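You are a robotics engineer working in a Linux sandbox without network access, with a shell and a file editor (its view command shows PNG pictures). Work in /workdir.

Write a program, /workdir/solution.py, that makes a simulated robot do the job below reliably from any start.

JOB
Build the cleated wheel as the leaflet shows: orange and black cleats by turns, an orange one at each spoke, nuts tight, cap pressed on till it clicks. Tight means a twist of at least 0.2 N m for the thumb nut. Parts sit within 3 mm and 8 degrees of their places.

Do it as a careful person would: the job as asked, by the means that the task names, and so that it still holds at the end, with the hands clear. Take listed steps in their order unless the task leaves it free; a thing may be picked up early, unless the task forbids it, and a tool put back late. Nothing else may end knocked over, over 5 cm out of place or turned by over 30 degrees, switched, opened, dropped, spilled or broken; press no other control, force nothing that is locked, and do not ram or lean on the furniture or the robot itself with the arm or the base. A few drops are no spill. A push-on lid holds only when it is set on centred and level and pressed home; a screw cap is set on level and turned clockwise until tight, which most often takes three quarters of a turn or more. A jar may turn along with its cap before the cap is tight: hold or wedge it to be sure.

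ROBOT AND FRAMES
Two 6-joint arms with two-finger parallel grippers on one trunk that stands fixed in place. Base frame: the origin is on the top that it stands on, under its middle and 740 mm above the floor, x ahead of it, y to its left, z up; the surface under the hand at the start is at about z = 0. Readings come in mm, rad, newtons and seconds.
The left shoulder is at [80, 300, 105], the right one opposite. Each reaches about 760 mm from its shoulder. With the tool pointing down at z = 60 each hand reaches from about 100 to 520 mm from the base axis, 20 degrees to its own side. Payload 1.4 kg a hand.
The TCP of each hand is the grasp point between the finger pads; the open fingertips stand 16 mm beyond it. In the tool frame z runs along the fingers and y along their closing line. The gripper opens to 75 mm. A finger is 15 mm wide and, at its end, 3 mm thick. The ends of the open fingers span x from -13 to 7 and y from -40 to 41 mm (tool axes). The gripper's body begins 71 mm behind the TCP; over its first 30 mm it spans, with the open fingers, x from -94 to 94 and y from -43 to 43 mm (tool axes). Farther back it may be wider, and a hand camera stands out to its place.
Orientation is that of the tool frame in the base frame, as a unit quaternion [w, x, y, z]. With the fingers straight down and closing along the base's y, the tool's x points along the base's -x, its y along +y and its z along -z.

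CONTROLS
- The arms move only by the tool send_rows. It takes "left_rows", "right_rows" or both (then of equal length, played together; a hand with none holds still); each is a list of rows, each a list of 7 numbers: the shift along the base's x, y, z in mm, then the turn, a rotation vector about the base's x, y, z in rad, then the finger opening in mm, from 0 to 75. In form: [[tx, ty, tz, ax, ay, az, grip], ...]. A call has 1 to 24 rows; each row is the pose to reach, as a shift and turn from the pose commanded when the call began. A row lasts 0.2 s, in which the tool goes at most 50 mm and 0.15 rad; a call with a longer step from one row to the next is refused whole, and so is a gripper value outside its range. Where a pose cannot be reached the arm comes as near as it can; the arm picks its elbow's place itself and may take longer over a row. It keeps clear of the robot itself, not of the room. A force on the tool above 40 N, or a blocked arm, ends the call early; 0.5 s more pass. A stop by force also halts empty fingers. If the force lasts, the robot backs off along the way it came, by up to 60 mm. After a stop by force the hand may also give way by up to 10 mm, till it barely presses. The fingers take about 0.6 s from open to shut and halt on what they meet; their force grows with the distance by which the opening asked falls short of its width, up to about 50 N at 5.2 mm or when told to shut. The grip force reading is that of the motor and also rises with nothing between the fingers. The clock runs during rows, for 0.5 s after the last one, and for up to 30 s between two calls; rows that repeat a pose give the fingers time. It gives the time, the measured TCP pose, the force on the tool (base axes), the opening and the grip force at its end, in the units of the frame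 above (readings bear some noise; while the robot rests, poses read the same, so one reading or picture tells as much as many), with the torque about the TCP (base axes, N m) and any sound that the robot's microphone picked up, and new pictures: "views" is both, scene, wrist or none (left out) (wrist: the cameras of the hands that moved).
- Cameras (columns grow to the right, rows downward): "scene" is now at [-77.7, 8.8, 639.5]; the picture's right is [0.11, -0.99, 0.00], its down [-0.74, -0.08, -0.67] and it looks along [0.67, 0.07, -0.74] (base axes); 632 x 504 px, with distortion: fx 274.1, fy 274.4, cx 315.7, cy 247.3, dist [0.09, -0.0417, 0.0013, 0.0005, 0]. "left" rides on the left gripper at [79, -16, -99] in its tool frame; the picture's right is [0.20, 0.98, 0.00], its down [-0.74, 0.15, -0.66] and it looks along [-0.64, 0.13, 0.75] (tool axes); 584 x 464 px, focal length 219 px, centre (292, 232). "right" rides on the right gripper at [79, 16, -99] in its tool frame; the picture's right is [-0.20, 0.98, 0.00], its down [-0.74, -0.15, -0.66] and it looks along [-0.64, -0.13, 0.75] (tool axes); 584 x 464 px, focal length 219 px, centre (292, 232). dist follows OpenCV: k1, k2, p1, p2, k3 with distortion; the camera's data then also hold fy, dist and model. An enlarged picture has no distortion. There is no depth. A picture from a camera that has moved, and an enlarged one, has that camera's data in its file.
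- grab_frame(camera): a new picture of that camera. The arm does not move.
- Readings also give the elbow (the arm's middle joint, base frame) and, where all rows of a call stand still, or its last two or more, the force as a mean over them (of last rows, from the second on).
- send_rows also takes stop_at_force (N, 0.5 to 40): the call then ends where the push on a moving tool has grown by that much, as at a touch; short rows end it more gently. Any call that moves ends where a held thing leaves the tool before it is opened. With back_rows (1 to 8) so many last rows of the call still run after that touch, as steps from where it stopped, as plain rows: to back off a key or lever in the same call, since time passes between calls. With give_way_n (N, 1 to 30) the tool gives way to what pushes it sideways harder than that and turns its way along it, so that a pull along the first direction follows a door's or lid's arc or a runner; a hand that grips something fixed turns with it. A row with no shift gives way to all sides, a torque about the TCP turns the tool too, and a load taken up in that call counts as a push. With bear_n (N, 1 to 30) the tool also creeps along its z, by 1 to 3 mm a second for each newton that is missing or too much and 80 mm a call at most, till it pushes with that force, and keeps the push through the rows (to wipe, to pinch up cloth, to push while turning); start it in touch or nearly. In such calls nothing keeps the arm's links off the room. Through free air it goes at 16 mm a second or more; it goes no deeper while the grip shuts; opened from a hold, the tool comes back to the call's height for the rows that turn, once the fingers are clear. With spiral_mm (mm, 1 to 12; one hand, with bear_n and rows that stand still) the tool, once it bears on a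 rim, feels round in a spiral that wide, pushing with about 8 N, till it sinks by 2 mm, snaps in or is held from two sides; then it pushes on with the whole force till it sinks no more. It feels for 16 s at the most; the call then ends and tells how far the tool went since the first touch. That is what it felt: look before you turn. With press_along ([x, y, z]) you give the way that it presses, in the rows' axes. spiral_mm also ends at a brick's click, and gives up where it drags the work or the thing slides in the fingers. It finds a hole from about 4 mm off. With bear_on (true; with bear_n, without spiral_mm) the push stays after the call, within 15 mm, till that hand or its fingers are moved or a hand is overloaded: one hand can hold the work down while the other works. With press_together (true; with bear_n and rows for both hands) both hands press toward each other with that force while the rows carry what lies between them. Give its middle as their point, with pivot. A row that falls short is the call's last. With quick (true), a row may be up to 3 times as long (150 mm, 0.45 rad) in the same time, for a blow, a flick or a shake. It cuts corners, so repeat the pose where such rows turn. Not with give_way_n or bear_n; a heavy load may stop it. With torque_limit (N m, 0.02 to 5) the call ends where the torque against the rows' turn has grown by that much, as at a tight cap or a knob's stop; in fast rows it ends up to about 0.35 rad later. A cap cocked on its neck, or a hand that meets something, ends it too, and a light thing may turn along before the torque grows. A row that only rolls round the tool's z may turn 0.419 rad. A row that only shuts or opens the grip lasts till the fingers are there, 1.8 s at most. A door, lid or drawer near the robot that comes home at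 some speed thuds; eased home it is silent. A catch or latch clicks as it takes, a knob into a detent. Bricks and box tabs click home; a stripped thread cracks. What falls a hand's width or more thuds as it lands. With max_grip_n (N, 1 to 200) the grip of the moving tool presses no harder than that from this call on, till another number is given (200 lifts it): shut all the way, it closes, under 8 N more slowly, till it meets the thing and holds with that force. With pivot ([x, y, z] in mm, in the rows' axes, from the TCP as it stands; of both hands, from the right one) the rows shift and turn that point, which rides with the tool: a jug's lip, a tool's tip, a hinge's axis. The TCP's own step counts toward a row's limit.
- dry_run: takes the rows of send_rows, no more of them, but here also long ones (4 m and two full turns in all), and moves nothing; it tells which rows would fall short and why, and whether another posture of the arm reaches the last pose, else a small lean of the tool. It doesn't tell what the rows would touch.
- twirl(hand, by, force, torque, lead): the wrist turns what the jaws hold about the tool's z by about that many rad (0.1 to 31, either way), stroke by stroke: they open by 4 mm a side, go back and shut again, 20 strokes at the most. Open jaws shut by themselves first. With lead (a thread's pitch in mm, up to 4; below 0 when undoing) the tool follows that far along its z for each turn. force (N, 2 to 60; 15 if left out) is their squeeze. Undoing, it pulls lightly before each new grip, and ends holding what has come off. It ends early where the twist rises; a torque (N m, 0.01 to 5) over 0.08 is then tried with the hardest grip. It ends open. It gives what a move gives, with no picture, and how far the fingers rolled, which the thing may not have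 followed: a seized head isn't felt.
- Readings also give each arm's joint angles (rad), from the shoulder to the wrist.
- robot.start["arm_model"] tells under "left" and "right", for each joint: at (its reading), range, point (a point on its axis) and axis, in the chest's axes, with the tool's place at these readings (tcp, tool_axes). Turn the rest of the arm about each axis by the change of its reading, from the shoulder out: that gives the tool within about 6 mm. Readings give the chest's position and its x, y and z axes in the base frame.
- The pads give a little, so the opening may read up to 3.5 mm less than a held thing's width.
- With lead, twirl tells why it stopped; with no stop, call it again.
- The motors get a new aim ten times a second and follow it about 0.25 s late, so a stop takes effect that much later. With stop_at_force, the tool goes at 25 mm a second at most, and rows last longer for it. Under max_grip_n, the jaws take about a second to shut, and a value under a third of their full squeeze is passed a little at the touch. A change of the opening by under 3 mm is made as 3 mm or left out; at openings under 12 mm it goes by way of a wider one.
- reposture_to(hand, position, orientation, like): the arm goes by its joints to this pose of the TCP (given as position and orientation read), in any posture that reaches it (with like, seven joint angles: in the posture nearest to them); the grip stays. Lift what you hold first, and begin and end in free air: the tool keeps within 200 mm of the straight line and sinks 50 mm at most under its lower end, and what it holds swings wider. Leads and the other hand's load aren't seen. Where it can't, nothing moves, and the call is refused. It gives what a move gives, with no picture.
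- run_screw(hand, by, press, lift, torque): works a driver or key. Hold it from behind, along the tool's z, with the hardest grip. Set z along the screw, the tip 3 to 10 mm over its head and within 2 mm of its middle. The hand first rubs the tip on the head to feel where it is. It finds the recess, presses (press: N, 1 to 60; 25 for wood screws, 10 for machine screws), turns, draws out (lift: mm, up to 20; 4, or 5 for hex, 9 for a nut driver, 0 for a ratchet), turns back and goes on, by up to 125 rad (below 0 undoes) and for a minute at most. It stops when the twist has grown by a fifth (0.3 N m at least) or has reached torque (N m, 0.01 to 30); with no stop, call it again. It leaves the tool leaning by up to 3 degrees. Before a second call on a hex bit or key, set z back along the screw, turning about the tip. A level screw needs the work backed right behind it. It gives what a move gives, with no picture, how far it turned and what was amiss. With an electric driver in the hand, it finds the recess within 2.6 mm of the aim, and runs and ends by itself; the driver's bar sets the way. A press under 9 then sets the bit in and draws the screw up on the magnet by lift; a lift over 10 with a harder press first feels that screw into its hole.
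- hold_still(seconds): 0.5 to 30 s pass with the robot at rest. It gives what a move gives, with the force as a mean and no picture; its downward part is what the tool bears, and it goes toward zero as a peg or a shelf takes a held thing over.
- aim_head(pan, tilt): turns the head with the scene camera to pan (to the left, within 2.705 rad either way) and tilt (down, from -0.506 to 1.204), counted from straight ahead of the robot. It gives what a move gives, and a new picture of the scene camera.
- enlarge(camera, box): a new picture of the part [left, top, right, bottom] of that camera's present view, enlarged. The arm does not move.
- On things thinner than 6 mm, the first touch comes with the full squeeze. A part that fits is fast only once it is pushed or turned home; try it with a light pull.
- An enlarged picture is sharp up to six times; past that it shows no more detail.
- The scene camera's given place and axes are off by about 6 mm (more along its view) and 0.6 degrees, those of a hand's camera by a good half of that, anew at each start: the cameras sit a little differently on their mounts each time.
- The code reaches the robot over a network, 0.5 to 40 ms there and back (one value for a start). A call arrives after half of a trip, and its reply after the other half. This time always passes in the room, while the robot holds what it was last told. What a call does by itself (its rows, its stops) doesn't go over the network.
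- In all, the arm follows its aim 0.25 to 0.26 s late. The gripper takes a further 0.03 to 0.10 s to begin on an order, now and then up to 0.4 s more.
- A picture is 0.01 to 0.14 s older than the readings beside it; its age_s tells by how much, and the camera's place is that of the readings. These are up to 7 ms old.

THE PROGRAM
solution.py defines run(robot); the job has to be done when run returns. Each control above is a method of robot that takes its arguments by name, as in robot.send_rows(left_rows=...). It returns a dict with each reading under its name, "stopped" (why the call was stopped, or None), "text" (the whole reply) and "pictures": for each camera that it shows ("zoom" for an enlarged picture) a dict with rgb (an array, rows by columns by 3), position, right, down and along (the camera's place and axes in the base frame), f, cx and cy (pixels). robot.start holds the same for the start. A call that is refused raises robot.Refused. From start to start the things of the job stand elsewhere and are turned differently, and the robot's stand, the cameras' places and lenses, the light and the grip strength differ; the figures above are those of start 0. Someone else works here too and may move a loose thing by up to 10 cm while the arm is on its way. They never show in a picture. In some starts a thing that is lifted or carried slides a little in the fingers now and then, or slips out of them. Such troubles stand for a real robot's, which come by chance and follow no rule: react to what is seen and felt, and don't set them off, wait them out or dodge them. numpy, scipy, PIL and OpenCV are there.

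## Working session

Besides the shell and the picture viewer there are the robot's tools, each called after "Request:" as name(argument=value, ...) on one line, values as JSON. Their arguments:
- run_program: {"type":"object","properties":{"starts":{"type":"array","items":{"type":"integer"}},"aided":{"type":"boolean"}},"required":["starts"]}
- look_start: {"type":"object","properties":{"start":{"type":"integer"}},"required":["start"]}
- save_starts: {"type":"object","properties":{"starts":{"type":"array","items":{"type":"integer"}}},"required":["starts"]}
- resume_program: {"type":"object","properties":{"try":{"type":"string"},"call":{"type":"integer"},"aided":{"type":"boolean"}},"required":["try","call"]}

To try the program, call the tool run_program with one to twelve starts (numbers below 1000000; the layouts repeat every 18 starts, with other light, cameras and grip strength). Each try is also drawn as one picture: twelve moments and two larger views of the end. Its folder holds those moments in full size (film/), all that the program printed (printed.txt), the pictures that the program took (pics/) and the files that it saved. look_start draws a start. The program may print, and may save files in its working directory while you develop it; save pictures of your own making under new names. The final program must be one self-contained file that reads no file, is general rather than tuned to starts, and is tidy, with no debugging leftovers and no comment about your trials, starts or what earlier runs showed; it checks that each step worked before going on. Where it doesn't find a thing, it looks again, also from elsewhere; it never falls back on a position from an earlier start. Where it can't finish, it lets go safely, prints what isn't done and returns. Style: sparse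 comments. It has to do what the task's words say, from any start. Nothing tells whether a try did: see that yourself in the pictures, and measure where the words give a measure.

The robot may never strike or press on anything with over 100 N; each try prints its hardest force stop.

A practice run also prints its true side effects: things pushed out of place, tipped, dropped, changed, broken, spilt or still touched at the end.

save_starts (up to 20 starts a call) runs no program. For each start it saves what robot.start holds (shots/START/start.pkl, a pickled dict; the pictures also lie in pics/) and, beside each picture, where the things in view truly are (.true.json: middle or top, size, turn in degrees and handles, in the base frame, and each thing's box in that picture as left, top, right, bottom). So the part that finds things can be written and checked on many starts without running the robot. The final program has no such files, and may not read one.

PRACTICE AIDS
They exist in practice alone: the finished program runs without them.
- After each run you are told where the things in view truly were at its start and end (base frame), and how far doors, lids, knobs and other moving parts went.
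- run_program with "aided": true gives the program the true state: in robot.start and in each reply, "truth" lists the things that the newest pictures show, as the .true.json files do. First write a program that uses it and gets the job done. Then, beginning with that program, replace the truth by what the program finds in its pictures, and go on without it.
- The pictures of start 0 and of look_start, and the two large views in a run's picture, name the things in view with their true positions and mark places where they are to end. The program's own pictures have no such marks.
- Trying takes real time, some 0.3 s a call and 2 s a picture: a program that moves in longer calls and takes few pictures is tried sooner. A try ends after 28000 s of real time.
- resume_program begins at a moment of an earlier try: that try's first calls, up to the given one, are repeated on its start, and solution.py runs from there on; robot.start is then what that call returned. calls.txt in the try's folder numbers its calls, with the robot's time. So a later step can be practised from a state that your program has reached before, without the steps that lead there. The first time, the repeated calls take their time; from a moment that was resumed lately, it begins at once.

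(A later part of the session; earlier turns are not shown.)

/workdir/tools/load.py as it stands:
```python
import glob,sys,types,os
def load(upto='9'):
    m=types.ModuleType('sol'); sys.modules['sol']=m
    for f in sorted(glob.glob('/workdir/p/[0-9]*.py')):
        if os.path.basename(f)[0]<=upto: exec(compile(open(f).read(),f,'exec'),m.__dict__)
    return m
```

```bash
cd /workdir && cat p/3_vision.py p/4_belief.py
```

```text
# ---------------------------------------------------------------- pictures

TABLE_COLOUR = (110, 140, 132)
GRID_STEP = 4
GRID = np.stack(np.meshgrid(np.arange(-500, 900, GRID_STEP), np.arange(-900, 900, GRID_STEP), 0, indexing='ij'), -1)[:, :, 0]


class View:
    """A picture without distortion, and its pinhole. gain evens out the camera's brightness and colour cast."""

    def __init__(self, picture, gain=None):
        rgb = np.ascontiguousarray(picture['rgb'], 'u1')
        self.f = float(picture['f'])
        self.centre = np.array([picture['cx'], picture['cy']]) - 0.5
        self.size = np.array(rgb.shape[1::-1])
        self.lens = np.array([[self.f, 0, self.centre[0]], [0, self.f, self.centre[1]], [0, 0, 1]])
        self.distortion = np.array(picture.get('dist', np.zeros(5)), float)
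        if self.distortion.any():
            rgb = cv2.undistort(rgb, self.lens, self.distortion)
        if gain is None:
            red, green, blue = rgb.transpose(2, 0, 1)
            table = rgb[(green > 1.1 * red) & (green > 0.9 * blue) & (green > 50)]
            gain = TABLE_COLOUR / np.median(table, 0) if len(table) > 500 else np.ones(3)
        self.gain = gain
        self.rgb = (rgb * gain).astype('f4')
        u, _, v = np.linalg.svd(np.array([picture['right'], picture['down'], picture['along']]).T)
        self.given = pose(u @ v, picture['position'])
        self.tone = np.sqrt(self.rgb + 10) * 10
        self.blurs, self.maps, self.masks = {}, {}, {}

    def pixel(self, P):
        return self.f * P[..., :2] / np.maximum(P[..., 2:], 1.0) + self.centre

    def shows(self, P, margin=4):
        uv = self.pixel(P)
        return (P[..., 2] > 1) & (uv > margin).all(-1) & (uv < self.size - 1 - margin).all(-1)

    def blurred(self, sigma):
        if sigma not in self.blurs:
            self.blurs[sigma] = cv2.GaussianBlur(self.tone, (0, 0), sigma)
        return self.blurs[sigma]

    def mask(self, colour):
        if not self.masks:
            rgb = cv2.GaussianBlur(self.rgb, (0, 0), 0.6)
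            h, s, v = cv2.split(cv2.cvtColor(rgb, cv2.COLOR_RGB2HSV))
            table = (abs(h - 160) < 32) & (s > 0.08) & (s < 0.42) & (v > 55)
            self.masks = {'table': table,
                          'orange': (abs(h - 23) < 11) & (s > 0.5) & (v > 25),
                          'brass': (abs(h - 56) < 23) & (s > 0.46) & (v > 20),
                          'red': (abs(h - 178) > 165) & (s > 0.45) & (v > 35),
                          'blue': (abs(h - 218) < 22) & (s > 0.22) & (v > 30),
                          'pale': (s < 0.36) & (v > 115) & ((h < 90) | (s < 0.06)),
                          'glare': v > 215,
                          'dark': v < 68,
                          'black': (v < 60) & (np.ptp(rgb, axis=2) < 12),
                          'drab': ~table & ((s < 0.4) | (v < 45))}
        return ~self.masks[colour[4:]] if colour.startswith('not ') else self.masks[colour]

    def steps(self, uv, normal, bright, span):
        """The four best steps of colour on each sample's normal: offsets in pixels and strengths up to 1."""
        stride = int(2 ** np.clip(np.floor(np.log2(span / 10)), 0, 3))
        n = int(span / stride) + 3
        s = np.arange(-n, n + 1) * stride
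        line = uv[:, None] + s[:, None] * normal[:, None]
        side = stride * normal[:, None, ::-1] * (1, -1)
        lines = [cv2.remap(self.blurred(0.7 * stride), (line + k * side).astype('f4'), None, cv2.INTER_LINEAR,
                           borderMode=cv2.BORDER_REPLICATE) for k in range(-2, 3)]
        profile = sum(lines) / 5
        slope = profile[:, 2:] - profile[:, :-2]
        size = norm(slope, axis=2)
        a, b, c = size[:, :-2], size[:, 1:-1], size[:, 2:]
        good = (b > a) & (b >= c) & (bright[:, None] * slope[:, 1:-1].sum(2) >= 0)
        good &= norm((lines[3] - lines[1])[:, 2:-2], axis=2) < 0.5 * b + 1.5
        offset = s[2:-2] + stride * 0.5 * (a - c) / np.minimum(a - 2 * b + c, -1e-6)
        strength = good * b ** 3 / (b ** 3 + 7.0 ** 3) * (0.6 + 0.4 * np.tanh(b / 30))
        best = np.argsort(-strength, axis=1)[:, :4]
        return np.take_along_axis(offset * good, best, 1), np.take_along_axis(strength, best, 1)

    def edge_maps(self, scale):
        """Nearness to an edge for each of eight directions of its normal, in cells of scale pixels."""
        if not self.maps:
            gx, gy = (cv2.Sobel(self.blurred(1.2), -1, *way) / 4 for way in ((1, 0), (0, 1)))
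            xx, yy, xy = (np.einsum('ijk,ijk->ij', a, b) for a, b in ((gx, gx), (gy, gy), (gx, gy)))
            angle = np.arctan2(2 * xy, xx - yy)
            strength = (xx + yy) ** 1.5 / ((xx + yy) ** 1.5 + 5.0 ** 3)
            self.maps[0] = [(strength * np.maximum(np.cos(angle - float(a)), 0) ** 2).astype('f4') for a in angles(8)]
        if scale not in self.maps:
            cell = np.ones((scale + 1, scale + 1), 'u1')
            maps = np.array([cv2.GaussianBlur(cv2.dilate(m, cell)[::scale, ::scale], (0, 0), 0.8) for m in self.maps[0]])
            self.maps[scale] = maps - 0.5 * maps.mean(0)
        return self.maps[scale]

    def rate(self, edges, poses, blur):
        """How well the edges lie on the picture's, within about blur pixels, at each of many poses."""
        edges = edges[::len(edges) // 200 + 1].astype('f4')
        scale = int(2 ** np.clip(np.round(np.log2(blur)), 1, 4))
        scores = []
        for T in np.array_split(poses.astype('f4'), len(poses) // 500 + 1):
            R = T[:, :3, :3].swapaxes(1, 2)
            P = edges[:, :3] @ R + T[:, None, :3, 3]
            n = normals(P, edges[:, 3:6] @ R)
            k = np.round(np.arctan2(n[..., 1], n[..., 0]) * 8 / np.pi).astype(int) % 8
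            uv = (np.clip(self.pixel(P) + scale / 2, 0, self.size - 1) / scale).astype(int)
            scores.append((self.edge_maps(scale)[k, uv[..., 1], uv[..., 0]] * self.shows(P)).mean(1))
        return np.concatenate(scores)

    def fit(self, edges, T, x, prior, widths):
        """Changes x till the edges at T @ twist(x) lie on the picture's, searching ever narrower widths in mm.

        prior is the information on x about zero. Gives x, the picture's information on it and each edge's support.
        """
        x = np.array(x, float)
        for width in widths:
            near = T @ twist(x + 1e-5 * np.eye(7, 6, -1))
            P = apply(near, edges[:, :3])
            uv, n = self.pixel(P), normals(P[0], edges[:, 3:6] @ near[0, :3, :3].T)
            J = ((uv[1:] - uv[0]) * n).sum(2).T / 1e-5
            sigma = max(width * self.f / max(np.median(P[0, :, 2]), 30), 0.8)
            offset, strength = self.steps(uv[0], n, edges[:, 6], 2.5 * sigma)
            first = x
            for _ in range(4):
                gap = offset - (J @ (x - first))[:, None]
                w = strength * np.exp(-0.5 * (gap / sigma) ** 2)
                support = w.max(1)
                w = w * w / np.maximum(support[:, None], 1e-9)
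                w /= (w.sum(1, keepdims=True) + 0.25) * sigma ** 2 * (1 + len(edges) / 60)
                info = J.T @ (w.sum(1)[:, None] * J)
                x = x + solve(info + prior, J.T @ (w * gap).sum(1) - prior @ x)
        return x, info, support


def normals(P, D):
    """Picture normals of edges given in camera axes, pointing to their left."""
    along = unit(D[..., :2] * P[..., 2:] - P[..., :2] * D[..., 2:])
    return np.stack([along[..., 1], -along[..., 0]], -1)


def overhead(view, camera, mask, z):
    """A mask of the picture as it falls on the level plane at height z."""
    uv = view.pixel(apply(inv(camera), (GRID + z * Z).reshape(-1, 3))).reshape(*GRID.shape[:2], 2)
    return cv2.remap(mask.astype('f4'), np.clip(uv, -9, 9999).astype('f4'), None, cv2.INTER_LINEAR)


def spots(view, camera, colours, yaws, open_view, count):
    """The poses on the table at which the picture is most like a pattern of colours, best first."""
    masks = [np.where(open_view, view.mask(colour), 0.7 * colour.startswith(('not', 'table'))) for colour, _, _ in colours]
    layers = [overhead(view, camera, mask, z) for mask, (_, z, _) in zip(masks, colours)]
    best, best_yaw = np.zeros((2, *GRID.shape[:2]))
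    for yaw in yaws:
        score = 1
        for layer, (_, _, points) in zip(layers, colours):
            cells = np.round(turned(points, yaw) / GRID_STEP).astype(int)
            half = abs(cells).max()
            kernel = np.zeros((2 * half + 1, 2 * half + 1), 'f4')
            np.add.at(kernel, tuple((cells + half).T), 1 / len(cells))
            score = score * cv2.filter2D(layer, -1, kernel, borderType=cv2.BORDER_CONSTANT)
        best_yaw[score > best] = yaw
        best = np.maximum(best, score)
    found = []
    while len(found) < count and best.max() > 0.2:
        i = cheapest(-best)
        found.append(shift(GRID[i]) @ turn(Z, best_yaw[i]))
        best[norm(GRID - GRID[i], axis=2) < 20 + norm(colours[0][2], axis=1).max()] = 0
    return found


def climb(shape, poses, silhouettes, freedom):
    """Shifts and turns each pose till the shape lies within the silhouettes, given as view, camera and mask."""
    maps = [sum(cv2.GaussianBlur(mask.astype('f4'), (0, 0), sigma) for sigma in (1, 4, 16)) / 3 for _, _, mask in silhouettes]
    body, poses = shape.body - shape.middle, poses.reshape(-1, 4, 4) @ shift(shape.middle)
    for size in np.geomspace(14, 0.6, 36):
        steps = RANDOM.normal(0, size * np.repeat([1, 0.7 / shape.reach], 3) * freedom, (len(poses), 8, 6))
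        steps[:, 0] = 0
        trials = pose(rot(steps[..., 3:]) @ poses[:, None, :3, :3], poses[:, None, :3, 3] + steps[..., :3])
        score = 0
        for (view, camera, _), soft in zip(silhouettes, maps):
            uv = view.pixel(apply(inv(camera) @ trials, body)).reshape(-1, len(body), 2)
            score = score + cv2.remap(soft, np.clip(uv, -9, 9999).astype('f4'), None, cv2.INTER_LINEAR).mean(1).reshape(-1, 8)
        poses = trials[np.arange(len(poses)), score.argmax(1)]
    return poses[np.argsort(-score.max(1))] @ shift(-shape.middle)
# ---------------------------------------------------------------- what is believed

def covariance(sigma):
    """sigma holds a deviation for each axis, or independent deviations as rows."""
    rows = np.diag(sigma) if np.ndim(sigma) == 1 else sigma
    return rows.T @ rows


class Belief:
    """The state and covariance of the Kalman filter. Poses are functions of the state."""

    def __init__(self):
        self.x, self.P = np.zeros(0), np.zeros((0, 0))

    def add(self, sigma):
        block = slice(len(self.x), len(self.x) + len(sigma))
        self.x, self.P = np.pad(self.x, (0, len(sigma))), np.pad(self.P, (0, len(sigma)))
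        self.blur(block, sigma)
        return block

    def blur(self, block, sigma):
        self.P[block, block] += covariance(sigma)

    def fade(self, block, keep, sigma):
        self.x[block] *= keep
        self.P[block] *= keep
        self.P[:, block] *= keep
        self.blur(block, np.sqrt(1 - keep ** 2) * np.array(sigma))

    def slope(self, function):
        T = function(self.x + 1e-5 * np.eye(len(self.x) + 1, len(self.x), -1))
        return T[0], untwist(inv(T[0]) @ T[1:]).T / 1e-5

    def spread(self, function):
        T, J = self.slope(function)
        return T, J @ self.P @ J.T

    def update(self, function, measured, noise, extra=0):
        before = self.x
        for _ in range(3):
            T, J = self.slope(function)
            gain = solve(J @ self.P @ J.T + noise, J @ self.P).T
            self.x = before + gain @ (untwist(inv(T) @ measured) + extra + J @ (self.x - before))
        rest = np.eye(len(before)) - gain @ J
        self.P = rest @ self.P @ rest.T + gain @ noise @ gain.T


class Frame:
    """An uncertain pose, in the base frame or riding on a parent."""

    def __init__(self, belief, T, sigma, parent=None):
        self.belief, self.block = belief, belief.add(sigma)
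        self.local, self.parent = T, parent

    def at(self, x=None):
        x = self.belief.x if x is None else x
        T = self.local @ twist(x[..., self.block])
        return self.parent.at(x) @ T if self.parent else T

    def seen_from(self, other):
        return lambda x=None: inv(other.at(x)) @ self.at(x)

    def blur(self, sigma):
        self.belief.blur(self.block, sigma)

    def put(self, T, sigma, parent=None):
        self.local, self.parent = T, parent
        self.belief.fade(self.block, 0, sigma)

    def attach(self, parent, sigma, symmetry=np.eye(4)):
        belief = self.belief
        self.local, J = belief.slope(lambda x: self.seen_from(parent)(x) @ symmetry)
        self.parent = parent
        belief.x[self.block] = 0
        belief.P[self.block] = J @ belief.P
        belief.P[:, self.block] = belief.P @ J.T
        self.blur(sigma)


class Part(Frame):
    def __init__(self, belief, shape):
        super().__init__(belief, np.eye(4), np.zeros(6))
        self.shape, self.seat = shape, None
        self.found = self.lost = self.done = False

    def lose(self):
        self.put(self.at(), np.zeros(6))
        self.found, self.lost, self.seat = False, True, None

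    def in_own_axes(self, sigma):
        return np.diag(sigma) @ np.kron(np.eye(2), self.at()[:3, :3])

    def lay(self, T, sigma):
        """Like put, with the deviations in the base's axes."""
        self.put(T, np.zeros(6))
        self.blur(self.in_own_axes(sigma))

    def middle(self):
        return apply(self.at(), self.shape.middle)[0]


class Eye(Frame):
    def __init__(self, robot, belief, name, sigma, arm=None):
        self.robot, self.name = robot, name
        self.first = View(robot.start['pictures'][name])
        super().__init__(belief, inv(arm.aim) @ self.first.given if arm else self.first.given, sigma, arm)

    def whole(self):
        return View(self.robot.grab_frame(camera=self.name)['pictures'][self.name], self.first.gain)

    def zoom(self, point, radius):
        full = self.first
        P = apply(inv(self.at()), point)
        uv = cv2.projectPoints(P, np.zeros(3), np.zeros(3), full.lens, full.distortion)[0].ravel()
        half = full.size / 2 * np.clip(2 * radius * full.f * norm(P) / P[0, 2] ** 2 / full.size[1], 1 / 6, 1)
        uv = np.clip(uv, half, full.size - half)
        reply = self.robot.enlarge(camera=self.name, box=[int(v) for v in np.round([*(uv - half), *(uv + half)])])
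        return View(reply['pictures']['zoom'], full.gain)
```

```bash
cd /workdir && cat p/6_scene.py; cat tools/dbg.py
```

```text
# ---------------------------------------------------------------- finding and measuring

SHAPES = [LEAFLET, STAND, DRUM, RACK, PLATE, BEARING, CAP] + [NUT] * 3 + [ORANGE] * 6 + [BLACK] * 6
SPOTTED = [5, 5, 0.4, 0.002, 0.002, 0.08]
ANYWHERE = [100, 100, 0, 0, 0, 0]
SEEN = 0.36
PICTURE_NOISE = np.diag(np.square([0.1] * 3 + [0.001] * 3))


class Scene:
    """The arms, the cameras and everything on the table."""

    def __init__(self, robot):
        self.robot, self.belief = robot, Belief()
        self.arms = [Arm(robot, self.belief, name) for name in ('left', 'right')]
        self.head = Eye(robot, self.belief, 'scene', [5, 5, 10] + [0.01] * 3)
        self.parts = [Part(self.belief, shape) for shape in SHAPES]
        self.leaflet, self.stand, self.drum, self.rack, self.plate, self.bearing, self.cap = self.parts[:7]
        self.nuts, self.cleats = self.parts[7:10], self.parts[10:]
        for cleat, (x, y) in zip(self.cleats, POCKETS):
            cleat.put(shift((x - cleat.shape.middle[0], y, 4)), [1.5, 0.7, 0.3, 0.003, 0.003, 0.02], self.rack)
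        for arm in self.arms:
            self.measure_fingers(arm, arm.eye.first)
        self.table, self.table_half = self.find_table(self.head.first)

    def find_table(self, view):
        seen = overhead(view, self.head.at(), view.mask('table'), 0) > 0.5
        seen = cv2.morphologyEx(seen.astype('u1'), cv2.MORPH_OPEN, np.ones((5, 5), 'u1')) > 0
        centre, size, angle = cv2.minAreaRect(GRID[seen][:, :2].astype('f4'))
        return shift((*centre, 0)) @ turn(Z, np.radians(angle)), np.array(size) / 2

    def measure_fingers(self, arm, view):
        edges = np.vstack([np.c_[apply(T, FINGER.edges[:, :3]), FINGER.edges[:, 3:6] @ T[:3, :3].T, FINGER.edges[:, 6]]
                           for T in arm.fingers()])
        tool = lambda x: inv(arm.eye.at(x)) @ arm.at(x)
        T, S = self.belief.spread(tool)
        fits = [view.fit(edges, T, x, inv(S), (5, 4, 3, 2, 1, 0.5)) for x in [np.zeros(6), *self.guesses(view, edges, T, S)]]
        x, info, _ = max(fits, key=lambda fit: fit[2].mean())
        self.absorb(tool, T, x, info, inv(S))

    def absorb(self, function, T, x, info, prior, scale_error=0.0):
        noise = inv(info + 1e-3 * prior)
        depth = np.r_[inv(T)[:3, 3] * scale_error, 0, 0, 0]
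        self.belief.update(function, T @ twist(x), noise + PICTURE_NOISE + np.outer(depth, depth), noise @ prior @ x)

    def in_sight(self, view, eye, P, skip=None):
        """Which of the points are in the picture with nothing in front of them."""
        camera = eye.at()
        seen = view.shows(apply(inv(camera), P))
        blockers = [(part.shape, part.at()) for part in self.parts if part.found and part is not skip]
        for arm in self.arms:
            blockers += [(FINGER, arm.at() @ T) for T in arm.fingers()]
            centres, radii = arm.balls(arm.joints(), arm.reading('opening'))
            big = (radii > 13) & (norm(centres - camera[:3, 3], axis=1) > 80)
            ray, centres = P - camera[:3, 3], centres[big] - camera[:3, 3]
            share = np.clip(ray @ centres.T / (ray * ray).sum(1)[:, None], 0, 1)
            seen &= (norm(share[..., None] * ray[:, None] - centres, axis=2) > radii[big]).all(1)
        for shape, T in blockers:
            seen[seen] = ~shape.hides(apply(inv(T), P[seen]), (inv(T) @ camera)[:3, 3])
        return seen

    @staticmethod
    def guesses(view, edges, T, S, count=3):
        """Searches the poses T @ twist(x) that the covariance S allows, from coarse to fine."""
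        P = apply(T @ twist(1e-5 * np.eye(7, 6, -1)), edges[:, :3])
        uv = view.pixel(P)
        J = ((uv[1:] - uv[0]) * normals(P[0], edges[:, 3:6] @ T[:3, :3].T)).sum(2) / 1e-5
        M = J @ J.T / len(edges)
        sway = np.sqrt(abs(np.linalg.eigvals(M @ S)))
        blur = next((b for b in (2, 4, 8) if np.prod(np.maximum(1, 2.5 * sway / b)) < 800), 16)
        n = int(np.clip(3 * np.prod(np.maximum(1, 2.5 * sway / blur)), 200, 5000))
        x = RANDOM.multivariate_normal(np.zeros(6), S, n) * RANDOM.uniform(0.3, 1.1, (n, 1))
        while True:
            score = view.rate(edges, T @ twist(x), blur) - 0.004 * (x @ inv(S) * x).sum(1)
            best = []
            for _ in range(count):
                best.append(x[score.argmax()])
                score[((x - best[-1]) @ M * (x - best[-1])).sum(1) < 2 * blur ** 2] = -np.inf
            if blur <= 4:
                return best
            x = np.repeat(best, 150, 0) + RANDOM.multivariate_normal(np.zeros(6), inv(inv(S) + 3 * M / blur ** 2), 150 * count)
            blur //= 2

    def match(self, view, eye, part, loose=np.zeros(6)):
        """Fits a part near its believed pose. Gives the share of its edges that are seen, and the fit."""
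        shape = part.shape
        T, S = self.belief.spread(part.seen_from(eye))
        S = 3 * S + covariance(loose) + 4 * PICTURE_NOISE
        edges = shape.samples(inv(T)[:3, 3])
        edges = edges[~shape.hides(edges[:, :3], inv(T)[:3, 3])]
        shown = self.in_sight(view, eye, apply(part.at(), edges[:, :3]), part)
        if shown.sum() < max(20, 0.12 * len(edges)):
            return 0.0, None
        edges, prior = edges[shown], inv(S)
        pixel = T[2, 3] / view.f
        fits = [view.fit(edges, T, x, prior, (4 * pixel, 2.5 * pixel)) for x in self.guesses(view, edges, T, S)]
        x = max(fits, key=lambda fit: fit[2].mean() - 0.004 * fit[0] @ prior @ fit[0])[0]
        x, info, support = view.fit(edges, T, x, prior, (max(1.5 * pixel, 0.4), max(pixel, 0.3), max(pixel, 0.25)))
        P = apply(part.at() @ twist(x), shape.body)
        P = P[self.in_sight(view, eye, P, part)]
        u, v = np.round(view.pixel(apply(inv(eye.at()), P))).astype(int).T
        colour = view.mask(shape.colours[0][0]) | view.mask('glare')
        coloured = colour[v, u].mean() if len(P) > 5 and not shape.big else 1
        self.coloured = coloured
        return support.mean() * min(1, coloured / (0.3 if shape is BEARING else 0.6)), (T, x, info, prior)

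    def measure(self, view, eye, part, loose=None, guessed=np.zeros(6)):
        """Updates the belief from a part in a picture and gives its support, or zero where it is not seen.

        loose is how far it may have been moved unnoticed, guessed how little its pose owes to other pictures.
        """
        support, fit = self.match(view, eye, part)
        if loose is not None:
            moved_support, moved_fit = self.match(view, eye, part, loose)
            if moved_support > max(support + 0.05, SEEN):
                part.blur(2 * loose)
                support, fit = moved_support, moved_fit
        if support <= SEEN:
            return 0.0
        part.blur(guessed)
        self.absorb(part.seen_from(eye), *fit, 0.002 if part.shape.big else 0.04)
        return support

    def frame(self, eye, part, margin=8):
        T, S = self.belief.spread(part.seen_from(eye))
        radius = norm(part.shape.corners - part.shape.middle, axis=1).max()
        return eye.zoom(part.middle(), 0.9 * radius + margin + 2 * np.sqrt(S.diagonal()[:3].max()))

    def look(self, eye, part, loose=None):
        return self.measure(self.frame(eye, part, 8 if loose is None else 8 + 2 * abs(loose).max()), eye, part, loose)

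    def body(self):
        return [(POST, np.eye(4))] + [(FOOT, arm.mount.at()) for arm in self.arms]

    def open_view(self, view, eye, blank, on_table=True):
        """The pixels that show neither the robot nor the found parts of the shapes to blank."""
        to_camera, camera = inv(eye.at()), inv(self.table) @ eye.at()
        pixels = np.stack(np.meshgrid(*map(np.arange, view.size)), -1)
        rays = np.dstack([(pixels - view.centre) / view.f, np.ones(pixels.shape[:2])]) @ camera[:3, :3].T
        hits = camera[:2, 3] + rays[..., :2] * (camera[2, 3] - 20) / np.maximum(-rays[..., 2:], 1e-3)
        near = (norm(hits - camera[:2, 3], axis=2) < 350) | (eye is self.head)
        mask = (near & (abs(hits) < self.table_half - 25).all(2) | (not on_table)).astype('u1')
        parts = sorted((part for part in self.parts if part.found), key=lambda part: part.middle()[2])
        for shape, T in [(part.shape, part.at()) for part in parts] + self.body():
            for rim in shape.rims:
                P = apply(to_camera @ T, rim)
                if P[:, 2].min() > 10 and shape in (*blank, POST, FOOT, PLATE):
                    hull, value = cv2.convexHull(np.round(view.pixel(P)).astype('i4')), int(shape not in (*blank, POST, FOOT))
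                    cv2.polylines(cv2.fillConvexPoly(mask, hull, value), [hull], True, value, int(5 * view.f / P[0, 2]) + 1)
        vivid = (mask > 0) & (view.mask('brass') | view.mask('red') | view.mask('orange'))
        for arm in self.arms:
            centres, radii = arm.balls(arm.joints(), arm.reading('opening'))
            for P, r in zip(apply(to_camera, np.vstack([centres, arm.base])), [*radii, SHOULDER_RADIUS]):
                if P[2] > r + 20:
                    cv2.circle(mask, view.pixel(P).astype(int).tolist(), int(view.f * (r + 7) * norm(P) / P[2] ** 2), 0, -1)
        return (mask > 0) | vivid

    def find(self, part, eye, view):
        """Looks for a part that stands on the table by its colours and confirms it by its edges."""
        shape, part.found = part.shape, False
        open_view = self.open_view(view, eye, SHAPES, shape is not LEAFLET)
        for T in spots(view, eye.at(), shape.colours, angles(72)[:72 // shape.turns], open_view, 2):
            sigma = np.multiply(SPOTTED, [2, 2, 1, 1, 1, shape.big])
            part.put(T, sigma)
            if shape is not LEAFLET:
                close = self.frame(eye, part, 15)
                poses = T @ turn(Z, {STAND: angles(4), DRUM: angles(24)[:8]}.get(shape, [0]))
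                self.choose(part, poses, sigma, [(close, eye)])
                if not self.measure(close, eye, part, guessed=ANYWHERE) or self.taken(part):
                    continue
            for found in [part] + [cleat for cleat in self.cleats if cleat.parent is part]:
                found.found = True
            return True
        return False

    def choose(self, part, poses, sigma, views):
        """Puts the part at that one of the poses near which it fits the views best, and gives that support."""
        supports = []
        for T in poses:
            part.lay(T, sigma)
            supports.append(sum(self.match(view, eye, part)[0] for view, eye in views))
        part.lay(poses[np.argmax(supports)], sigma)
        return max(supports)

    def taken(self, part):
        """Whether a part was mistaken for another one that is known to be there."""
        for other in self.parts:
            if other.found and not other.shape.big and norm(other.middle() - part.middle()) < 60:
                doubt = self.belief.spread(other.seen_from(part))[1].diagonal()[:3].sum() ** 0.5
                if norm(other.middle() - part.middle()) < 12 + 3 * doubt:
                    return True
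        return False
"""dev hooks: logging, overlays, checkpoints"""
import sys,time,pickle,os,traceback
sys.path.insert(0,'/workdir/tools')
from load import load
S=load()
import numpy as np,cv2
np.set_printoptions(precision=2,suppress=True,linewidth=200)
K=np.array([1,1,1,1e3,1e3,1e3])
class St: n=0; pic=0; truth=[]; t0=time.process_time(); last=None; rows=[]; m=[]
def log(*a):
    with open('log.txt','a') as f: print(f'[{St.n}]',*a,file=f)
class Rob:
    def __init__(s,r): s.r=r; s.start=r.start; s.Refused=r.Refused
    def __getattr__(s,name):
        f=getattr(s.r,name)
        def call(**k):
            St.n+=1
            r=f(**k)
            if r.get('truth'): St.truth=r['truth']
            x=[l for l in r['text'].split('\n') if l and not l.startswith(('left_','right_','time_s','chest','head pan','stops so far')) and 'joints allow' not in l and 'of its own' not in l]
            if x and name not in('enlarge','grab_frame') and 'every row' not in x[0]: log(name,x,r.get('stopped'))
            return r
        return call
def wrap(cls,name,after=None,before=None):
    f=getattr(cls,name)
    def g(s,*a,**k):
        if before: before(s,*a,**k)
        r=f(s,*a,**k)
        if after: after(s,r,*a,**k)
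        return r
    setattr(cls,name,g)
def fit_after(v,r,edges,T,x,prior,w): St.last=(edges,T@S.twist(r[0]),r[2])
wrap(S.View,'fit',fit_after)
def overlay(view,tag):
    edges,T,sup=St.last
    im=view.rgb.clip(0,255).astype('u1').copy()
    for p,a in zip(view.pixel(S.apply(T,edges[:,:3])),sup):
        cv2.circle(im,tuple(int(v) for v in np.clip(np.round(p*16),-1e6,1e6)),16,(0,255,0) if a>.3 else (255,0,255),-1,cv2.LINE_AA,4)
    os.makedirs('ov',exist_ok=True); St.pic+=1
    cv2.imwrite(f'ov/{St.pic:03d}.jpg',im[...,::-1],[1,88])
def xyz(T): return np.r_[T[:3,3],np.degrees(np.arctan2(T[1,0],T[0,0])),np.degrees(np.arccos(min(1,T[2,2])))].round(1)
def match_after(s,r,view,eye,part,loose=None):
    if r[1] is None: log('  match',eye.name,part.shape.name,'hidden'); return
    overlay(view,''); T,x,info,prior=r[1]
    St.m.append(dict(k=St.pic,n=St.n,eye=eye.name,name=part.shape.name,T=T,x=x,info=info,f=view.f,c=view.centre,given=view.given,gain=view.gain,cam=eye.at(),held=isinstance(part.parent,S.Arm),sup=r[0],q={a.name:(a.q,a.play) for a in s.arms},fingers=[a.at()@F for a in s.arms for F in a.fingers()]))
    log(f'  match#{St.pic}',eye.name,part.shape.name,'loose'*(loose is not None),f'sup {r[0]:.2f} col {s.coloured:.2f} n {len(St.last[0])} chi {x@prior@x:.1f}',(x*K).round(1))
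wrap(S.Scene,'match',match_after)
def fing_after(s,r,arm,view): overlay(view,''); log(f'fingers#{St.pic}',arm.name,St.last[2].mean().round(2),s.belief.x[arm.eye.block]*K)
wrap(S.Scene,'measure_fingers',fing_after)
wrap(S.Scene,'find',lambda s,r,part,eye,view:log('find',part.shape.name,eye.name,r,xyz(part.at())))
def follow_before(s,w,*a,**k): St.q0=s.joints(); St.sag=s.sag.copy()
def follow_after(s,r,w,speed=200,push=None,**k):
    free=push is None
    T=s.chain(np.array(w[-1]))[-1]; A=s.chain(s.joints())[-1]
    St.rows.append((St.n,s.name,St.q0,np.array(w),s.joints(),s.solve(s.aim)[0],s.q,St.sag,free,s.reading('contact_force'),s.reading('moment')))
    log('  move',s.name,len(w),T[:3,3].round(0),'err',(A-T)[:3,3].round(1),((s.joints()-w[-1])*1e3).round(0),'F',s.reading('contact_force'))
wrap(S.Arm,'follow',follow_after,follow_before)
SH={v.name:v for v in vars(S).values() if isinstance(v,S.Shape)}
def save(job,name):
    class P(pickle.Pickler):
        def persistent_id(s,o):
            if isinstance(o,S.Shape): return o.name
            if isinstance(o,Rob): return 'ROB'
    for e in [job.head]+[a.eye for a in job.arms]:
        v=e.first; v.rgb=v.tone=None; v.blurs={}; v.maps={}; v.masks={}
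    os.makedirs('ck',exist_ok=True)
    with open(f'ck/{St.n}.pkl','wb') as f: P(f).dump((job,St.n))
    log('CHECKPOINT',name,St.n,f'cpu {time.process_time()-St.t0:.0f}')
def restore(path,rob):
    class U(pickle.Unpickler):
        def persistent_load(s,i): return rob if i=='ROB' else SH[i]
    job,St.n=U(open(path,'rb')).load(); return job
def guard(f):
    def run(robot):
        try: f(Rob(robot))
        except Exception: log(traceback.format_exc()); print(traceback.format_exc()[-250:])
        pickle.dump(St.rows,open('rows.pkl','wb')); pickle.dump(St.m,open('m.pkl','wb')); log(f'cpu {time.process_time()-St.t0:.0f}')
    return run
S.Arm.note=S.Job.note=lambda s,*a:log(*a)
wrap(S.Arm,'grip',lambda s,r,*a,**k:log('  grip',s.name,a,s.reading('opening'),s.reading('grip_force')))
S.Job.note=lambda s,*a:save(s,'') if a[0]=='CK' else log(*a)

wrap(S.Workspace,'locate',lambda s,r,part,p:log('LOCATE',part.shape.name,p.round(),part.found,part.middle().round(1),part.at()[:3,2].round(2)))
def rest(job):
    """goes on from a checkpoint"""
    for parts,seats in job.steps():
        done=[p for p in parts if p.seat]
        for p in parts: p.done=bool(p.seat)
        seats=[s for s in seats if not any(np.allclose(s.local,p.seat.local) for p in done)]
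        while seats:
            part,seat=job.install([p for p in parts if not p.done],seats); seats.remove(seat); part.done=True; job.note('CK')
```

```bash
cd /workdir && cat p/1_geometry.py p/2_shapes.py
```

```text
"""Builds the cleated wheel: drum, orange cleats, black cleats, clamp plate, thumb nuts, bearing, cap.

Lengths are in mm, angles in rad, poses are 4 x 4 matrices. One Kalman filter holds the errors of the arms and
cameras and the poses of the parts; it is fed by fitting the parts' edges to the pictures.
"""
import contextlib
import functools
import itertools

import cv2
import numpy as np
from numpy.linalg import inv, norm, solve
from scipy.optimize import linear_sum_assignment
from scipy.spatial.transform import Rotation

cv2.setNumThreads(1)
X, Y, Z = np.eye(3)
RANDOM = np.random.default_rng(0)


class Trouble(Exception):
    """A step did not go as planned."""


class NoWay(Trouble):
    """A move was not begun."""


# ---------------------------------------------------------------- geometry

def rot(v):
    v = np.array(v, float)
    return Rotation.from_rotvec(v.reshape(-1, 3)).as_matrix().reshape(*v.shape, 3)


def rotvec(R):
    return Rotation.from_matrix(R.reshape(-1, 3, 3)).as_rotvec().reshape(R.shape[:-1])


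def pose(R, p):
    T = np.zeros((*np.broadcast_shapes(np.shape(R)[:-2], np.shape(p)[:-1]), 4, 4))
    T[..., :3, :3], T[..., :3, 3], T[..., 3, 3] = R, p, 1
    return T


def shift(p):
    return pose(np.eye(3), p)


def up(z):
    return shift(np.multiply.outer(z, Z))


def turn(axis, angle):
    return pose(rot(np.multiply.outer(angle, axis)), (0, 0, 0))


def twist(x):
    return pose(rot(x[..., 3:]), x[..., :3])


def untwist(T):
    return np.concatenate([T[..., :3, 3], rotvec(T[..., :3, :3])], -1)


def apply(T, P):
    return np.asarray(P, float) @ T[..., :3, :3].swapaxes(-1, -2) + T[..., None, :3, 3]


def unit(v):
    return v / np.maximum(norm(v, axis=-1, keepdims=True), 1e-9)


def polar(r, angle):
    return np.stack([r * np.cos(angle), r * np.sin(angle)], -1)


def angles(n):
    return np.arange(n) * 2 * np.pi / n


def circle(r, n=24):
    return polar(r, angles(n))


def turned(points, angle):
    return np.array(points) @ rot(Z * angle)[:2, :2].T


def box(x, y):
    return np.array([(-x, -y), (x, -y), (x, y), (-x, y), (-x, -y)])


def lattice(*axes):
    return np.array(list(itertools.product(*axes)), float)


def level(points, z):
    return np.c_[points, np.full(len(points), z)]


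def dense(waypoints, n):
    legs = [np.linspace(a, b, n, endpoint=False) for a, b in zip(waypoints, waypoints[1:])]
    return np.vstack([*legs, waypoints[-1]])


def outside(a, b):
    """The signed distance from a corner, given the distances beyond its two faces."""
    return np.hypot(np.maximum(a, 0), np.maximum(b, 0)) + np.minimum(np.maximum(a, b), 0)


def distances(points, solids, limit=70.0):
    """How far the points are from the nearest solid, a box of half sizes x, y, z that is widened by r."""
    flat = np.reshape(points, (-1, 3)).astype('f4')
    gaps = np.full(len(flat), float(limit))
    for T, (x, y, z, r) in solids:
        P = abs((flat - T[:3, 3].astype('f4')) @ T[:3, :3].astype('f4')).T
        a, b, c = P[0] - x, P[1] - y, P[2] - z
        near = np.flatnonzero((c < limit) & (a < r + limit) & (b < r + limit))
        gaps[near] = np.minimum(gaps[near], outside(outside(a[near], b[near]) - r, c[near]))
    return gaps.reshape(np.shape(points)[:-1])


def cheapest(cost):
    return np.unravel_index(np.argmin(cost), np.shape(cost))
# ---------------------------------------------------------------- the parts

CELL = 0.25
TIP = 14.5
THIRDS = np.radians([30, 150, 270])
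STUDS = polar(48, THIRDS)
POCKETS = lattice((-75, -25, 25, 75), (-50, 0, 50))
DISC_TOP, STUD_TOP, SPINDLE_TOP, WHEEL_RADIUS = 34.0, 100.5, 119.5, 91.0


class Holds:
    """Ways to put the fingers to a part: tool poses in the part's frame, with the width between the pads and a cost."""

    def __init__(self, poses=()):
        self.poses, self.widths, self.costs = np.reshape(poses, (-1, 4, 4)), np.zeros(len(poses)), np.zeros(len(poses))

    def add(self, point, width, yaws, tilts, pad=10.0, edge=0.0, cost=0.0, rolls=(0,)):
        """The point comes to lie between the fingers, pad mm beyond the TCP and edge mm toward the camera."""
        yaw, tilt, roll = lattice(yaws, np.radians(tilts), np.radians(rolls)).T
        poses = shift(point) @ turn(Z, yaw) @ turn(Y, np.pi - tilt) @ turn(Z, roll) @ shift((-edge, 0, -pad))
        self.poses = np.vstack([self.poses, poses])
        self.widths, self.costs = np.r_[self.widths, 0 * yaw + width], np.r_[self.costs, 0 * yaw + cost]


class Shape:
    """A kind of part: edges to fit, a height field that hides them, colours to find it by, solids to keep clear of."""

    def __init__(self, name, reach, pitch, middle=(0, 0, 0), turns=1):
        self.name, self.reach, self.pitch, self.turns = name, reach, pitch, turns
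        self.middle, self.symmetry, self.big = np.array(middle, float), turn(Z, angles(turns)), reach > 50
        axis = np.arange(-reach, reach + CELL, CELL, dtype='f4')
        self.x, self.y = axis[:, None], axis[None]
        self.low = np.full((len(axis), len(axis)), 1e3, 'f4')
        self.high = -self.low
        self.span = (0, 0)
        self.edges = np.zeros((0, 7))
        self.tubes, self.fillets, self.colours, self.solids = [], [], [], []
        self.grips, self.pushes, self.weight = Holds(), Holds(), 0.3
        self.rests = [shift(-self.middle * (1, 1, 0))]

    def fill(self, mask, low, high):
        mask = cv2.erode(mask.astype('u1'), np.ones((3, 3), 'u1'), borderValue=0) > 0
        self.low = np.where(mask, np.minimum(self.low, low + CELL), self.low).astype('f4')
        self.high = np.where(mask, np.maximum(self.high, high - CELL), self.high).astype('f4')
        self.span = (self.low.min(), self.high.max())

    def within(self, r, at=(0, 0)):
        return np.hypot(self.x - at[0], self.y - at[1]) < r

    def inside(self, outline):
        corners = np.round((np.array(outline)[:, ::-1] + self.reach) / CELL).astype('i4')
        return cv2.fillPoly(np.zeros(self.low.shape, 'u1'), [corners], 1) > 0

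    def add(self, P, D, bright):
        """bright is 1 or -1 where the picture is brighter left or right of the edge, seen from above."""
        self.edges = np.vstack([self.edges, np.c_[P, np.broadcast_to(D, P.shape), np.full(len(P), bright)]])

    def line(self, a, b, bright=0):
        a, b = np.array(a, float), np.array(b, float)
        length = norm(b - a)
        n = max(1, int(length / self.pitch + 0.37))
        trim = min(0.6 / length, 0.4)
        self.add(a + np.outer(trim + (1 - 2 * trim) * (np.arange(n) + 0.5) / n, b - a), unit(b - a), bright)

    def outline(self, corners, z, bright=0):
        for a, b in zip(corners[:-1], corners[1:]):
            self.line((*a, z), (*b, z), bright)

    def ring(self, r, z, at=(0, 0), bright=0):
        a = angles(max(10, int(2 * np.pi * r / self.pitch)))
        self.add(np.c_[polar(r, a) + at, 0 * a + z], np.c_[-np.sin(a), np.cos(a), 0 * a], bright)

    def tube(self, r, low, high, at=(0, 0)):
        n = max(1, int((high - low) / self.pitch + 0.37))
        self.tubes += [(*at, low + (high - low) * (i + 0.5) / n, r) for i in range(n)]

    def fillet(self, a, b, normal, other, r):
        """The edge from a to b between two faces, rounded off with radius r."""
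        a, b, n = np.array(a), np.array(b), max(1, int(norm(np.subtract(b, a)) / self.pitch - 0.5))
        inset = r * (normal + other) / (1 + normal @ other)
        self.fillets += [(*(a + (b - a) * (i + 1) / (n + 1) - inset), *unit(b - a), *(inset / r), r) for i in range(n)]

    def solid(self, low, high, r=0, half=(0, 0), at=(0, 0), lean=0.0):
        self.solids.append((turn(Y, lean) @ shift((*at, (low + high) / 2)), (*half, (high - low) / 2, r)))

    def pressed_at(self, point, width):
        """Leaning fingertips touch with their outer corners."""
        yaws = angles(24)[:24 // self.turns]
        self.pushes.add(point, width, yaws, [0], TIP)
        self.pushes.add(point, width, yaws, (12, 20, 30), TIP, edge=5.2, cost=0.5)

    def lies(self, attitude):
        """Adds a way to rest on the table."""
        T = attitude @ shift(-self.middle)
        self.rests.append(up(-apply(T, self.corners)[:, 2].min()) @ T)

    def samples(self, eye):
        """Points, directions and polarities of the edges as they look from the eye."""
        tubes, fillets = np.reshape(self.tubes, (-1, 4)), np.reshape(self.fillets, (-1, 10))
        out = eye[:2] - tubes[:, :2]
        toward = np.arctan2(out[:, 1], out[:, 0])
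        swing = np.arccos(np.minimum(tubes[:, 3] / norm(out, axis=1), 1))
        rest = np.tile([0, 0, 1, 0], (len(tubes), 1))
        sides = [np.c_[tubes[:, :2] + polar(tubes[:, 3], toward + s * swing), tubes[:, 2], rest] for s in (1, -1)]
        axis, along, corner, r = np.split(fillets, (3, 6, 9), axis=1)
        grazing = unit(np.cross(along, axis - eye))
        lean = (grazing * corner).sum(1, keepdims=True)
        crest = np.where(abs(lean) > 1, grazing * np.sign(lean), unit(corner))
        return np.vstack([self.edges, *sides, np.c_[axis + r * crest, along, 0 * r]])

    def holds(self, P):
        i = np.clip(((P[..., :2] + self.reach) / CELL + 0.5).astype(int), 0, len(self.x) - 1)
        return (P[..., 2] > self.low[i[..., 0], i[..., 1]]) & (P[..., 2] < self.high[i[..., 0], i[..., 1]])

    def hides(self, P, eye):
        ray = unit(eye - P) + 1e-9
        bounds = np.array([[-self.reach, -self.reach, self.span[0]], [self.reach, self.reach, self.span[1]]])
        cuts = (bounds[:, None] - P) / ray
        near = np.maximum(cuts.min(0).max(1), 0.6)
        far = np.minimum(cuts.max(0).min(1), norm(eye - P, axis=1))
        hidden = far > near
        t = near[hidden, None] + np.outer((far - near)[hidden], np.linspace(0, 1, 60) ** 1.4)
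        hidden[hidden] = self.holds(P[hidden, None] + t[..., None] * ray[hidden, None]).any(1)
        return hidden

    def rims(self):
        """For each solid, points round its upper and lower rim."""
        outlines = [circle(r, 16) if r else box(x, y)[:4] for _, (x, y, z, r) in self.solids]
        return [apply(T, np.vstack([level(rim, -size[2]), level(rim, size[2])]))
                for (T, size), rim in zip(self.solids, outlines)]

    def corners(self):
        return np.vstack(self.rims)

    def body(self):
        """Points spread through the part's inside."""
        P = RANDOM.uniform(self.corners.min(0), self.corners.max(0), (8000, 3))
        P = P[self.holds(P[:, None] + 0.5 * np.r_[np.eye(3), -np.eye(3)]).all(1)]
        chosen, gaps = [], norm(P - self.middle, axis=1)
        for _ in range(70):
            chosen.append(P[gaps.argmax()])
            gaps = np.minimum(gaps, norm(P - chosen[-1], axis=1))
        return np.array(chosen)


def both_ways(*values):
    return np.r_[values, np.negative(values)]


def stand_shape():
    s = Shape('stand', 76, 3, (0, 0, 50))
    s.outline(box(69.6, 69.6), 7.9)
    s.outline(box(69.6, 69.6), 1)
    s.fill(s.inside(box(69.6, 69.6)), 0, 7.9)
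    for bolt in box(59.07, 59.07)[:4]:
        s.outline(polar(5.3, np.radians(np.arange(30, 391, 60))) + bolt, 10.2, 1)
    s.ring(75.7, DISC_TOP, bright=1)
    s.ring(75.8, 29)
    s.fill(s.within(75.7), 29, DISC_TOP)
    s.ring(19, 77.5)
    s.ring(17, 79.5)
    s.fill(s.within(17), 0, 79.5)
    s.pitch = 2
    posts = [(19, DISC_TOP, 77.5, (0, 0)), (4.9, 79.5, SPINDLE_TOP - 1.5, (0, 0))]
    for r, low, high, at in posts + [(3, DISC_TOP, STUD_TOP - 1.5, at) for at in STUDS]:
        s.ring(r, low, at)
        s.tube(r, low, high, at)
        s.fill(s.within(r, at), 0, high)
        s.solid(0, high + 2, r, at=at)
    s.ring(3.9, SPINDLE_TOP)
    for at in STUDS:
        s.ring(1.87, STUD_TOP, at)
    s.solid(0, 10, half=(70, 70))
    s.solid(0, DISC_TOP, 76)
    s.colours = [('pale', 34, np.vstack([circle(35), circle(62)])), ('not pale', 34, circle(88)),
                 ('blue', 8, np.vstack([box(66, 50)[:4], box(50, 66)[:4], box(66, 66)[:4]]))]
    return s


def drum_shape():
    s = Shape('drum', 76, 3.5, (0, 0, 23), 3)
    half = np.array([(65.4, 6.38), (70.7, 6.38), (70.7, 3.43)])
    arc = polar(74.93, np.linspace(0.0458, np.pi / 6 - 0.0458, 5))
    segment = np.vstack([half, arc, turned(half[::-1] * (1, -1), np.pi / 6)])
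    wall = s.within(65.7) & ~s.within(61.85) | s.within(26) & ~s.within(19.45)
    for a in angles(12):
        outline = turned(segment, a)
        wall |= s.inside(outline)
        s.outline(outline, 46, 1)
        s.outline(turned([(65.4, -4), (65.4, 4)], a), 46, 1)
        s.outline(outline[3:8], 0)
        for corner in outline[[3, 7]]:
            s.line((*corner, 3), (*corner, 43))
        s.solids.append((turn(Z, a) @ shift((68, 0, 23)), (7, 20, 23, 0)))
    s.fill(wall, 0, 46)
    s.ring(61.85, 46, bright=-1)
    s.ring(26, 45.7, bright=1)
    s.ring(19.45, 45.7, bright=-1)
    s.pitch = 2
    for a, at in zip(THIRDS, STUDS):
        s.ring(3.4, 27.7, at, -1)
        s.ring(8, 27.7, at, 1)
        for side in ([(27, -3), (40, -3)], [(40, 3), (27, 3)]):
            s.outline(turned(side, a), 27.7, 1)
        s.fill((s.within(8, at) | s.inside(turned(box(19, 3) + (44, 0), a))) & ~s.within(3.4, at), 0, 27.7)
    s.solid(0, 46, 26)
    s.solid(0, 28, 62)
    s.colours = [('pale', 46, circle(68)), ('pale', 46, circle(22)), ('not pale', 46, circle(92)),
                 ('not pale', 40, np.vstack([polar(40, THIRDS + a) for a in (0.7, 1.05, 1.4)]))]
    s.grips.add((0, 0, 40), 52, angles(36)[:12], (0, 10, 20, 28, 35), pad=8)
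    s.pressed_at((0, 0, 46), 42)
    s.weight = 2.5
    return s


def cleat_shape(name, length, colour, dip):
    s = Shape(name, 26, 1.5, (length / 2, 0, 22.5))
    half = np.array([(0, -6), (4, -6), (4, -3), (10, -3), (10, -7), (length, -3.5)])
    outline = np.vstack([half, half[::-1] * (1, -1), half[:1]])
    faces = unit(np.cross(level(np.diff(outline, axis=0), 0), Z))
    for a, b, face in zip(outline, outline[1:], faces):
        s.fillet((*a, 45), (*b, 45), face, Z, 0.8)
        s.fillet((*a, 0), (*b, 0), face, -Z, 0.8)
    s.pitch = 2.5
    for k in (0, 1, 4, 5, 6, 7, 10, 11):
        s.fillet((*outline[k], 0), (*outline[k], 45), faces[k - 1], faces[k], 0.8)
    s.fill(cv2.erode(s.inside(outline).astype('u1'), None), 0.2, 44.8)
    s.solid(0, 45, half=(5, 7), at=(5, 0))
    s.solid(0, 45, half=(length / 2, 3.5), at=(length / 2, 0))
    s.colours = [(colour, 45, [(2, -3), (2, 3), (7, 0), (13, -3), (13, 3), (length - 3, 0)])]
    s.symmetry = shift(s.middle) @ turn(X, angles(2)) @ shift(-s.middle)
    s.grips.add((10, 0, 37), 14, angles(2), range(-20, 41, 10))
    s.grips.add((length / 2, 0, 37), length, both_ways(np.pi / 2), range(-20, 41, 10), cost=0.25)
    for z, tilts, cost in ((36, (48, 54, 60), 0.5), (24, (75, 90), 0.5), (38, (70, 80, 90, 105), 0.8)):
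        s.grips.add((10, 0, z), 14, angles(2), both_ways(*tilts), pad=11, cost=cost)
        s.grips.add((length / 2, 0, z), length, both_ways(*np.pi / 2 + np.array([0, dip, -dip])), both_ways(*tilts), pad=11, cost=cost)
    s.grips.add((10, 0, 22.5), 45, angles(24), [90], pad=11, cost=0.8, rolls=[90])
    s.pressed_at((7, 0, 45), 0)
    s.lies(turn(Y, dip) @ turn(X, np.pi / 2))
    return s


def rack_shape():
    s = Shape('cleat holder', 103, 4, (0, 0, 10))
    s.outline(box(99.6, 74.8), 4)
    s.solid(0, 4, half=(100, 75))
    for at in POCKETS:
        outer, inner = box(15.9, 10.9) + at, box(13.5, 8) + at
        s.outline(outer, 12.7, 1)
        s.outline(inner, 12.7, -1)
        s.fill(s.inside(outer) & ~s.inside(inner), 4, 12.7)
        s.solid(0, 13, half=(16, 11), at=at)
    s.colours = [('orange', 38, POCKETS[:6]), ('dark', 38, POCKETS[6:]),
                 ('not table', 4, lattice((-94, -50, 0, 50, 94), (-68, -25, 25, 68))),
                 ('not dark', 4, lattice((-50, 0, 50), (-68, -25, 25, 68)))]
    return s


def plate_shape():
    s = Shape('clamp plate', 77, 3, (0, 0, 4), 3)
    disc = s.within(76) & ~s.within(14.43)
    for r, z in ((76, 4), (76, 0.3), (18.9, 15.5), (14.43, 15.5), (14.43, 0.3)):
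        s.ring(r, z)
    windows = polar(-45.7, THIRDS)
    for r, at in [(14.15, at) for at in windows] + [(3.7, at) for at in STUDS]:
        s.ring(r, 4, at)
        s.ring(r, 0.3, at)
        disc &= ~s.within(r, at)
    s.fill(disc, 0, 4)
    s.fill(disc & s.within(18.9), 0, 15.5)
    s.solid(0, 4, 76)
    s.solid(0, 16, 19)
    s.colours = [('blue', 4, circle(68)), ('blue', 4, circle(27)), ('not blue', 4, circle(86)),
                 ('not blue', 4, np.vstack([circle(7, 6) + at for at in windows]))]
    s.grips.add((0, 0, 11.5), 38, angles(36)[:12], (0, 10, 20, 28, 35, 42), pad=11)
    s.pressed_at((0, 0, 16), 30)
    s.weight = 1.6
    return s


def round_shape(name, steps, rings, colours, head, foot, pitch=1.5):
    """A turned part from its steps (radius, low, high) and the rings (radius, height, bright) that show on it.

    head and foot are the height and width to grip it at from above and from below.
    """
    s = Shape(name, steps[-1][0] + 1, pitch, (0, 0, steps[-1][2] / 2), 24)
    for r, low, high in steps:
        s.tube(r, low + 1, high - 1)
        s.fill(s.within(r), low, high - 1)
        s.solid(low, high, r)
    for r, z, bright in rings:
        s.ring(r, z, bright=bright)
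    s.colours = colours
    s.grips.add(head[0] * Z, head[1], [0], (0, 10, 20, 28, 35, 42, 45, 48), pad=10.5)
    s.grips.add(head[0] * Z, head[1], [0, 0.13], (*range(-52, 0, 7), *both_ways(60, 75, 90, 105)), pad=11, cost=0.5)
    s.grips.add(foot[0] * Z, foot[1], [0], (180, *both_ways(120, 132, 135, 138, 160)), pad=11, cost=0.5)
    s.grips.add(s.middle, steps[-1][2], [0], [90], pad=11, cost=0.8, rolls=(90, -90))
    s.lies(turn(Y, np.pi / 2))
    s.lies(turn(Y, np.pi))
    return s


def leaflet_shape():
    s = Shape('leaflet', 1, 1)
    s.solid(0, 300, half=(3, 212), lean=0.52)
    s.solid(0, 200, half=(50, 212), at=(165, 0))
    across = np.linspace(-200, 200, 21)
    s.colours = [('pale', 8, lattice([5], across)), ('pale', 100, lattice([57], across)),
                 ('table', 0, lattice([-12], across)), ('not pale', 8, lattice([0, 15], (-235, -225, 225, 235)))]
    return s


def finger_shape():
    """In these axes x is the tool's x, y runs along the finger and z out from its pad."""
    s = Shape('finger', 72, 2)
    inner = [(5.9, 14.1), (-5, 13.9), (-20, 0.4), (-35, -17.9), (-47.3, -32.2), (-55.2, -42.3)]
    inner = [(x, y, 0.046 * (12.5 - y)) for x, y in inner]
    outer = [inner[0], (5.8, 14.1, 2.9), (5.5, -12.4, 7.8), (6, -49.1, 22.7)]
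    for a, b in [*zip(inner, inner[1:]), *zip(outer, outer[1:])]:
        s.line(a, b)
    face = s.inside([corner[:2] for corner in inner] + [(-60, -70), (6, -70)])
    s.fill(face, 0.046 * (12.5 - s.y), np.interp(s.y, (-49, -12.4, 14), (22.7, 7.8, 2.9)))
    return s


def robot_shapes():
    post, foot = Shape('camera post', 1, 1), Shape('foot of an arm', 1, 1)
    post.solid(0, 30, 52)
    post.solid(0, 500, half=(28, 28), lean=-0.38)
    foot.solid(-105, -95, half=(40, 102))
    foot.solid(-105, 35, 42)
    return post, foot


STAND, DRUM, RACK, PLATE = stand_shape(), drum_shape(), rack_shape(), plate_shape()
LEAFLET, FINGER, (POST, FOOT) = leaflet_shape(), finger_shape(), robot_shapes()
ORANGE, BLACK = cleat_shape('orange cleat', 25, 'orange', 0.23), cleat_shape('black cleat', 19, 'black', -0.1)
NUT = round_shape('thumb nut', [(7.8, 0, 16), (12.8, 15, 25)],
                  [(12.35, 25, 0), (3.1, 25, 0), (12.8, 15, 0), (7.8, 0.5, 0), (3.5, 0, 0)],
                  [('brass', 24, circle(8)), ('not brass', 24, circle(32))], (20, 26), (6, 16))
BEARING = round_shape('bearing', [(14, 0, 13), (18, 12.5, 22)],
                      [(18, 21, 0), (13.4, 22, -1), (8, 22, 1), (5.3, 21, -1), (18, 12.5, 0), (14, 0.5, 0), (6, 0, 0)],
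                      [('drab', 22, np.vstack([circle(7), circle(11), circle(14)])), ('table', 16, circle(36))],
                      (18, 36), (4, 28), 2)
CAP = round_shape('cap', [(12.82, 0, 16)], [(10.05, 16, 0), (12.82, 12.3, 0), (12.82, 0.5, 0), (6, 0, 0)],
                  [('red', 15, circle(7)), ('not red', 15, circle(30))], (9.5, 26), (5, 26))
BEARING.pressed_at((0, 0, 22), 24)
CAP.pressed_at((0, 0, 16), 8)
```

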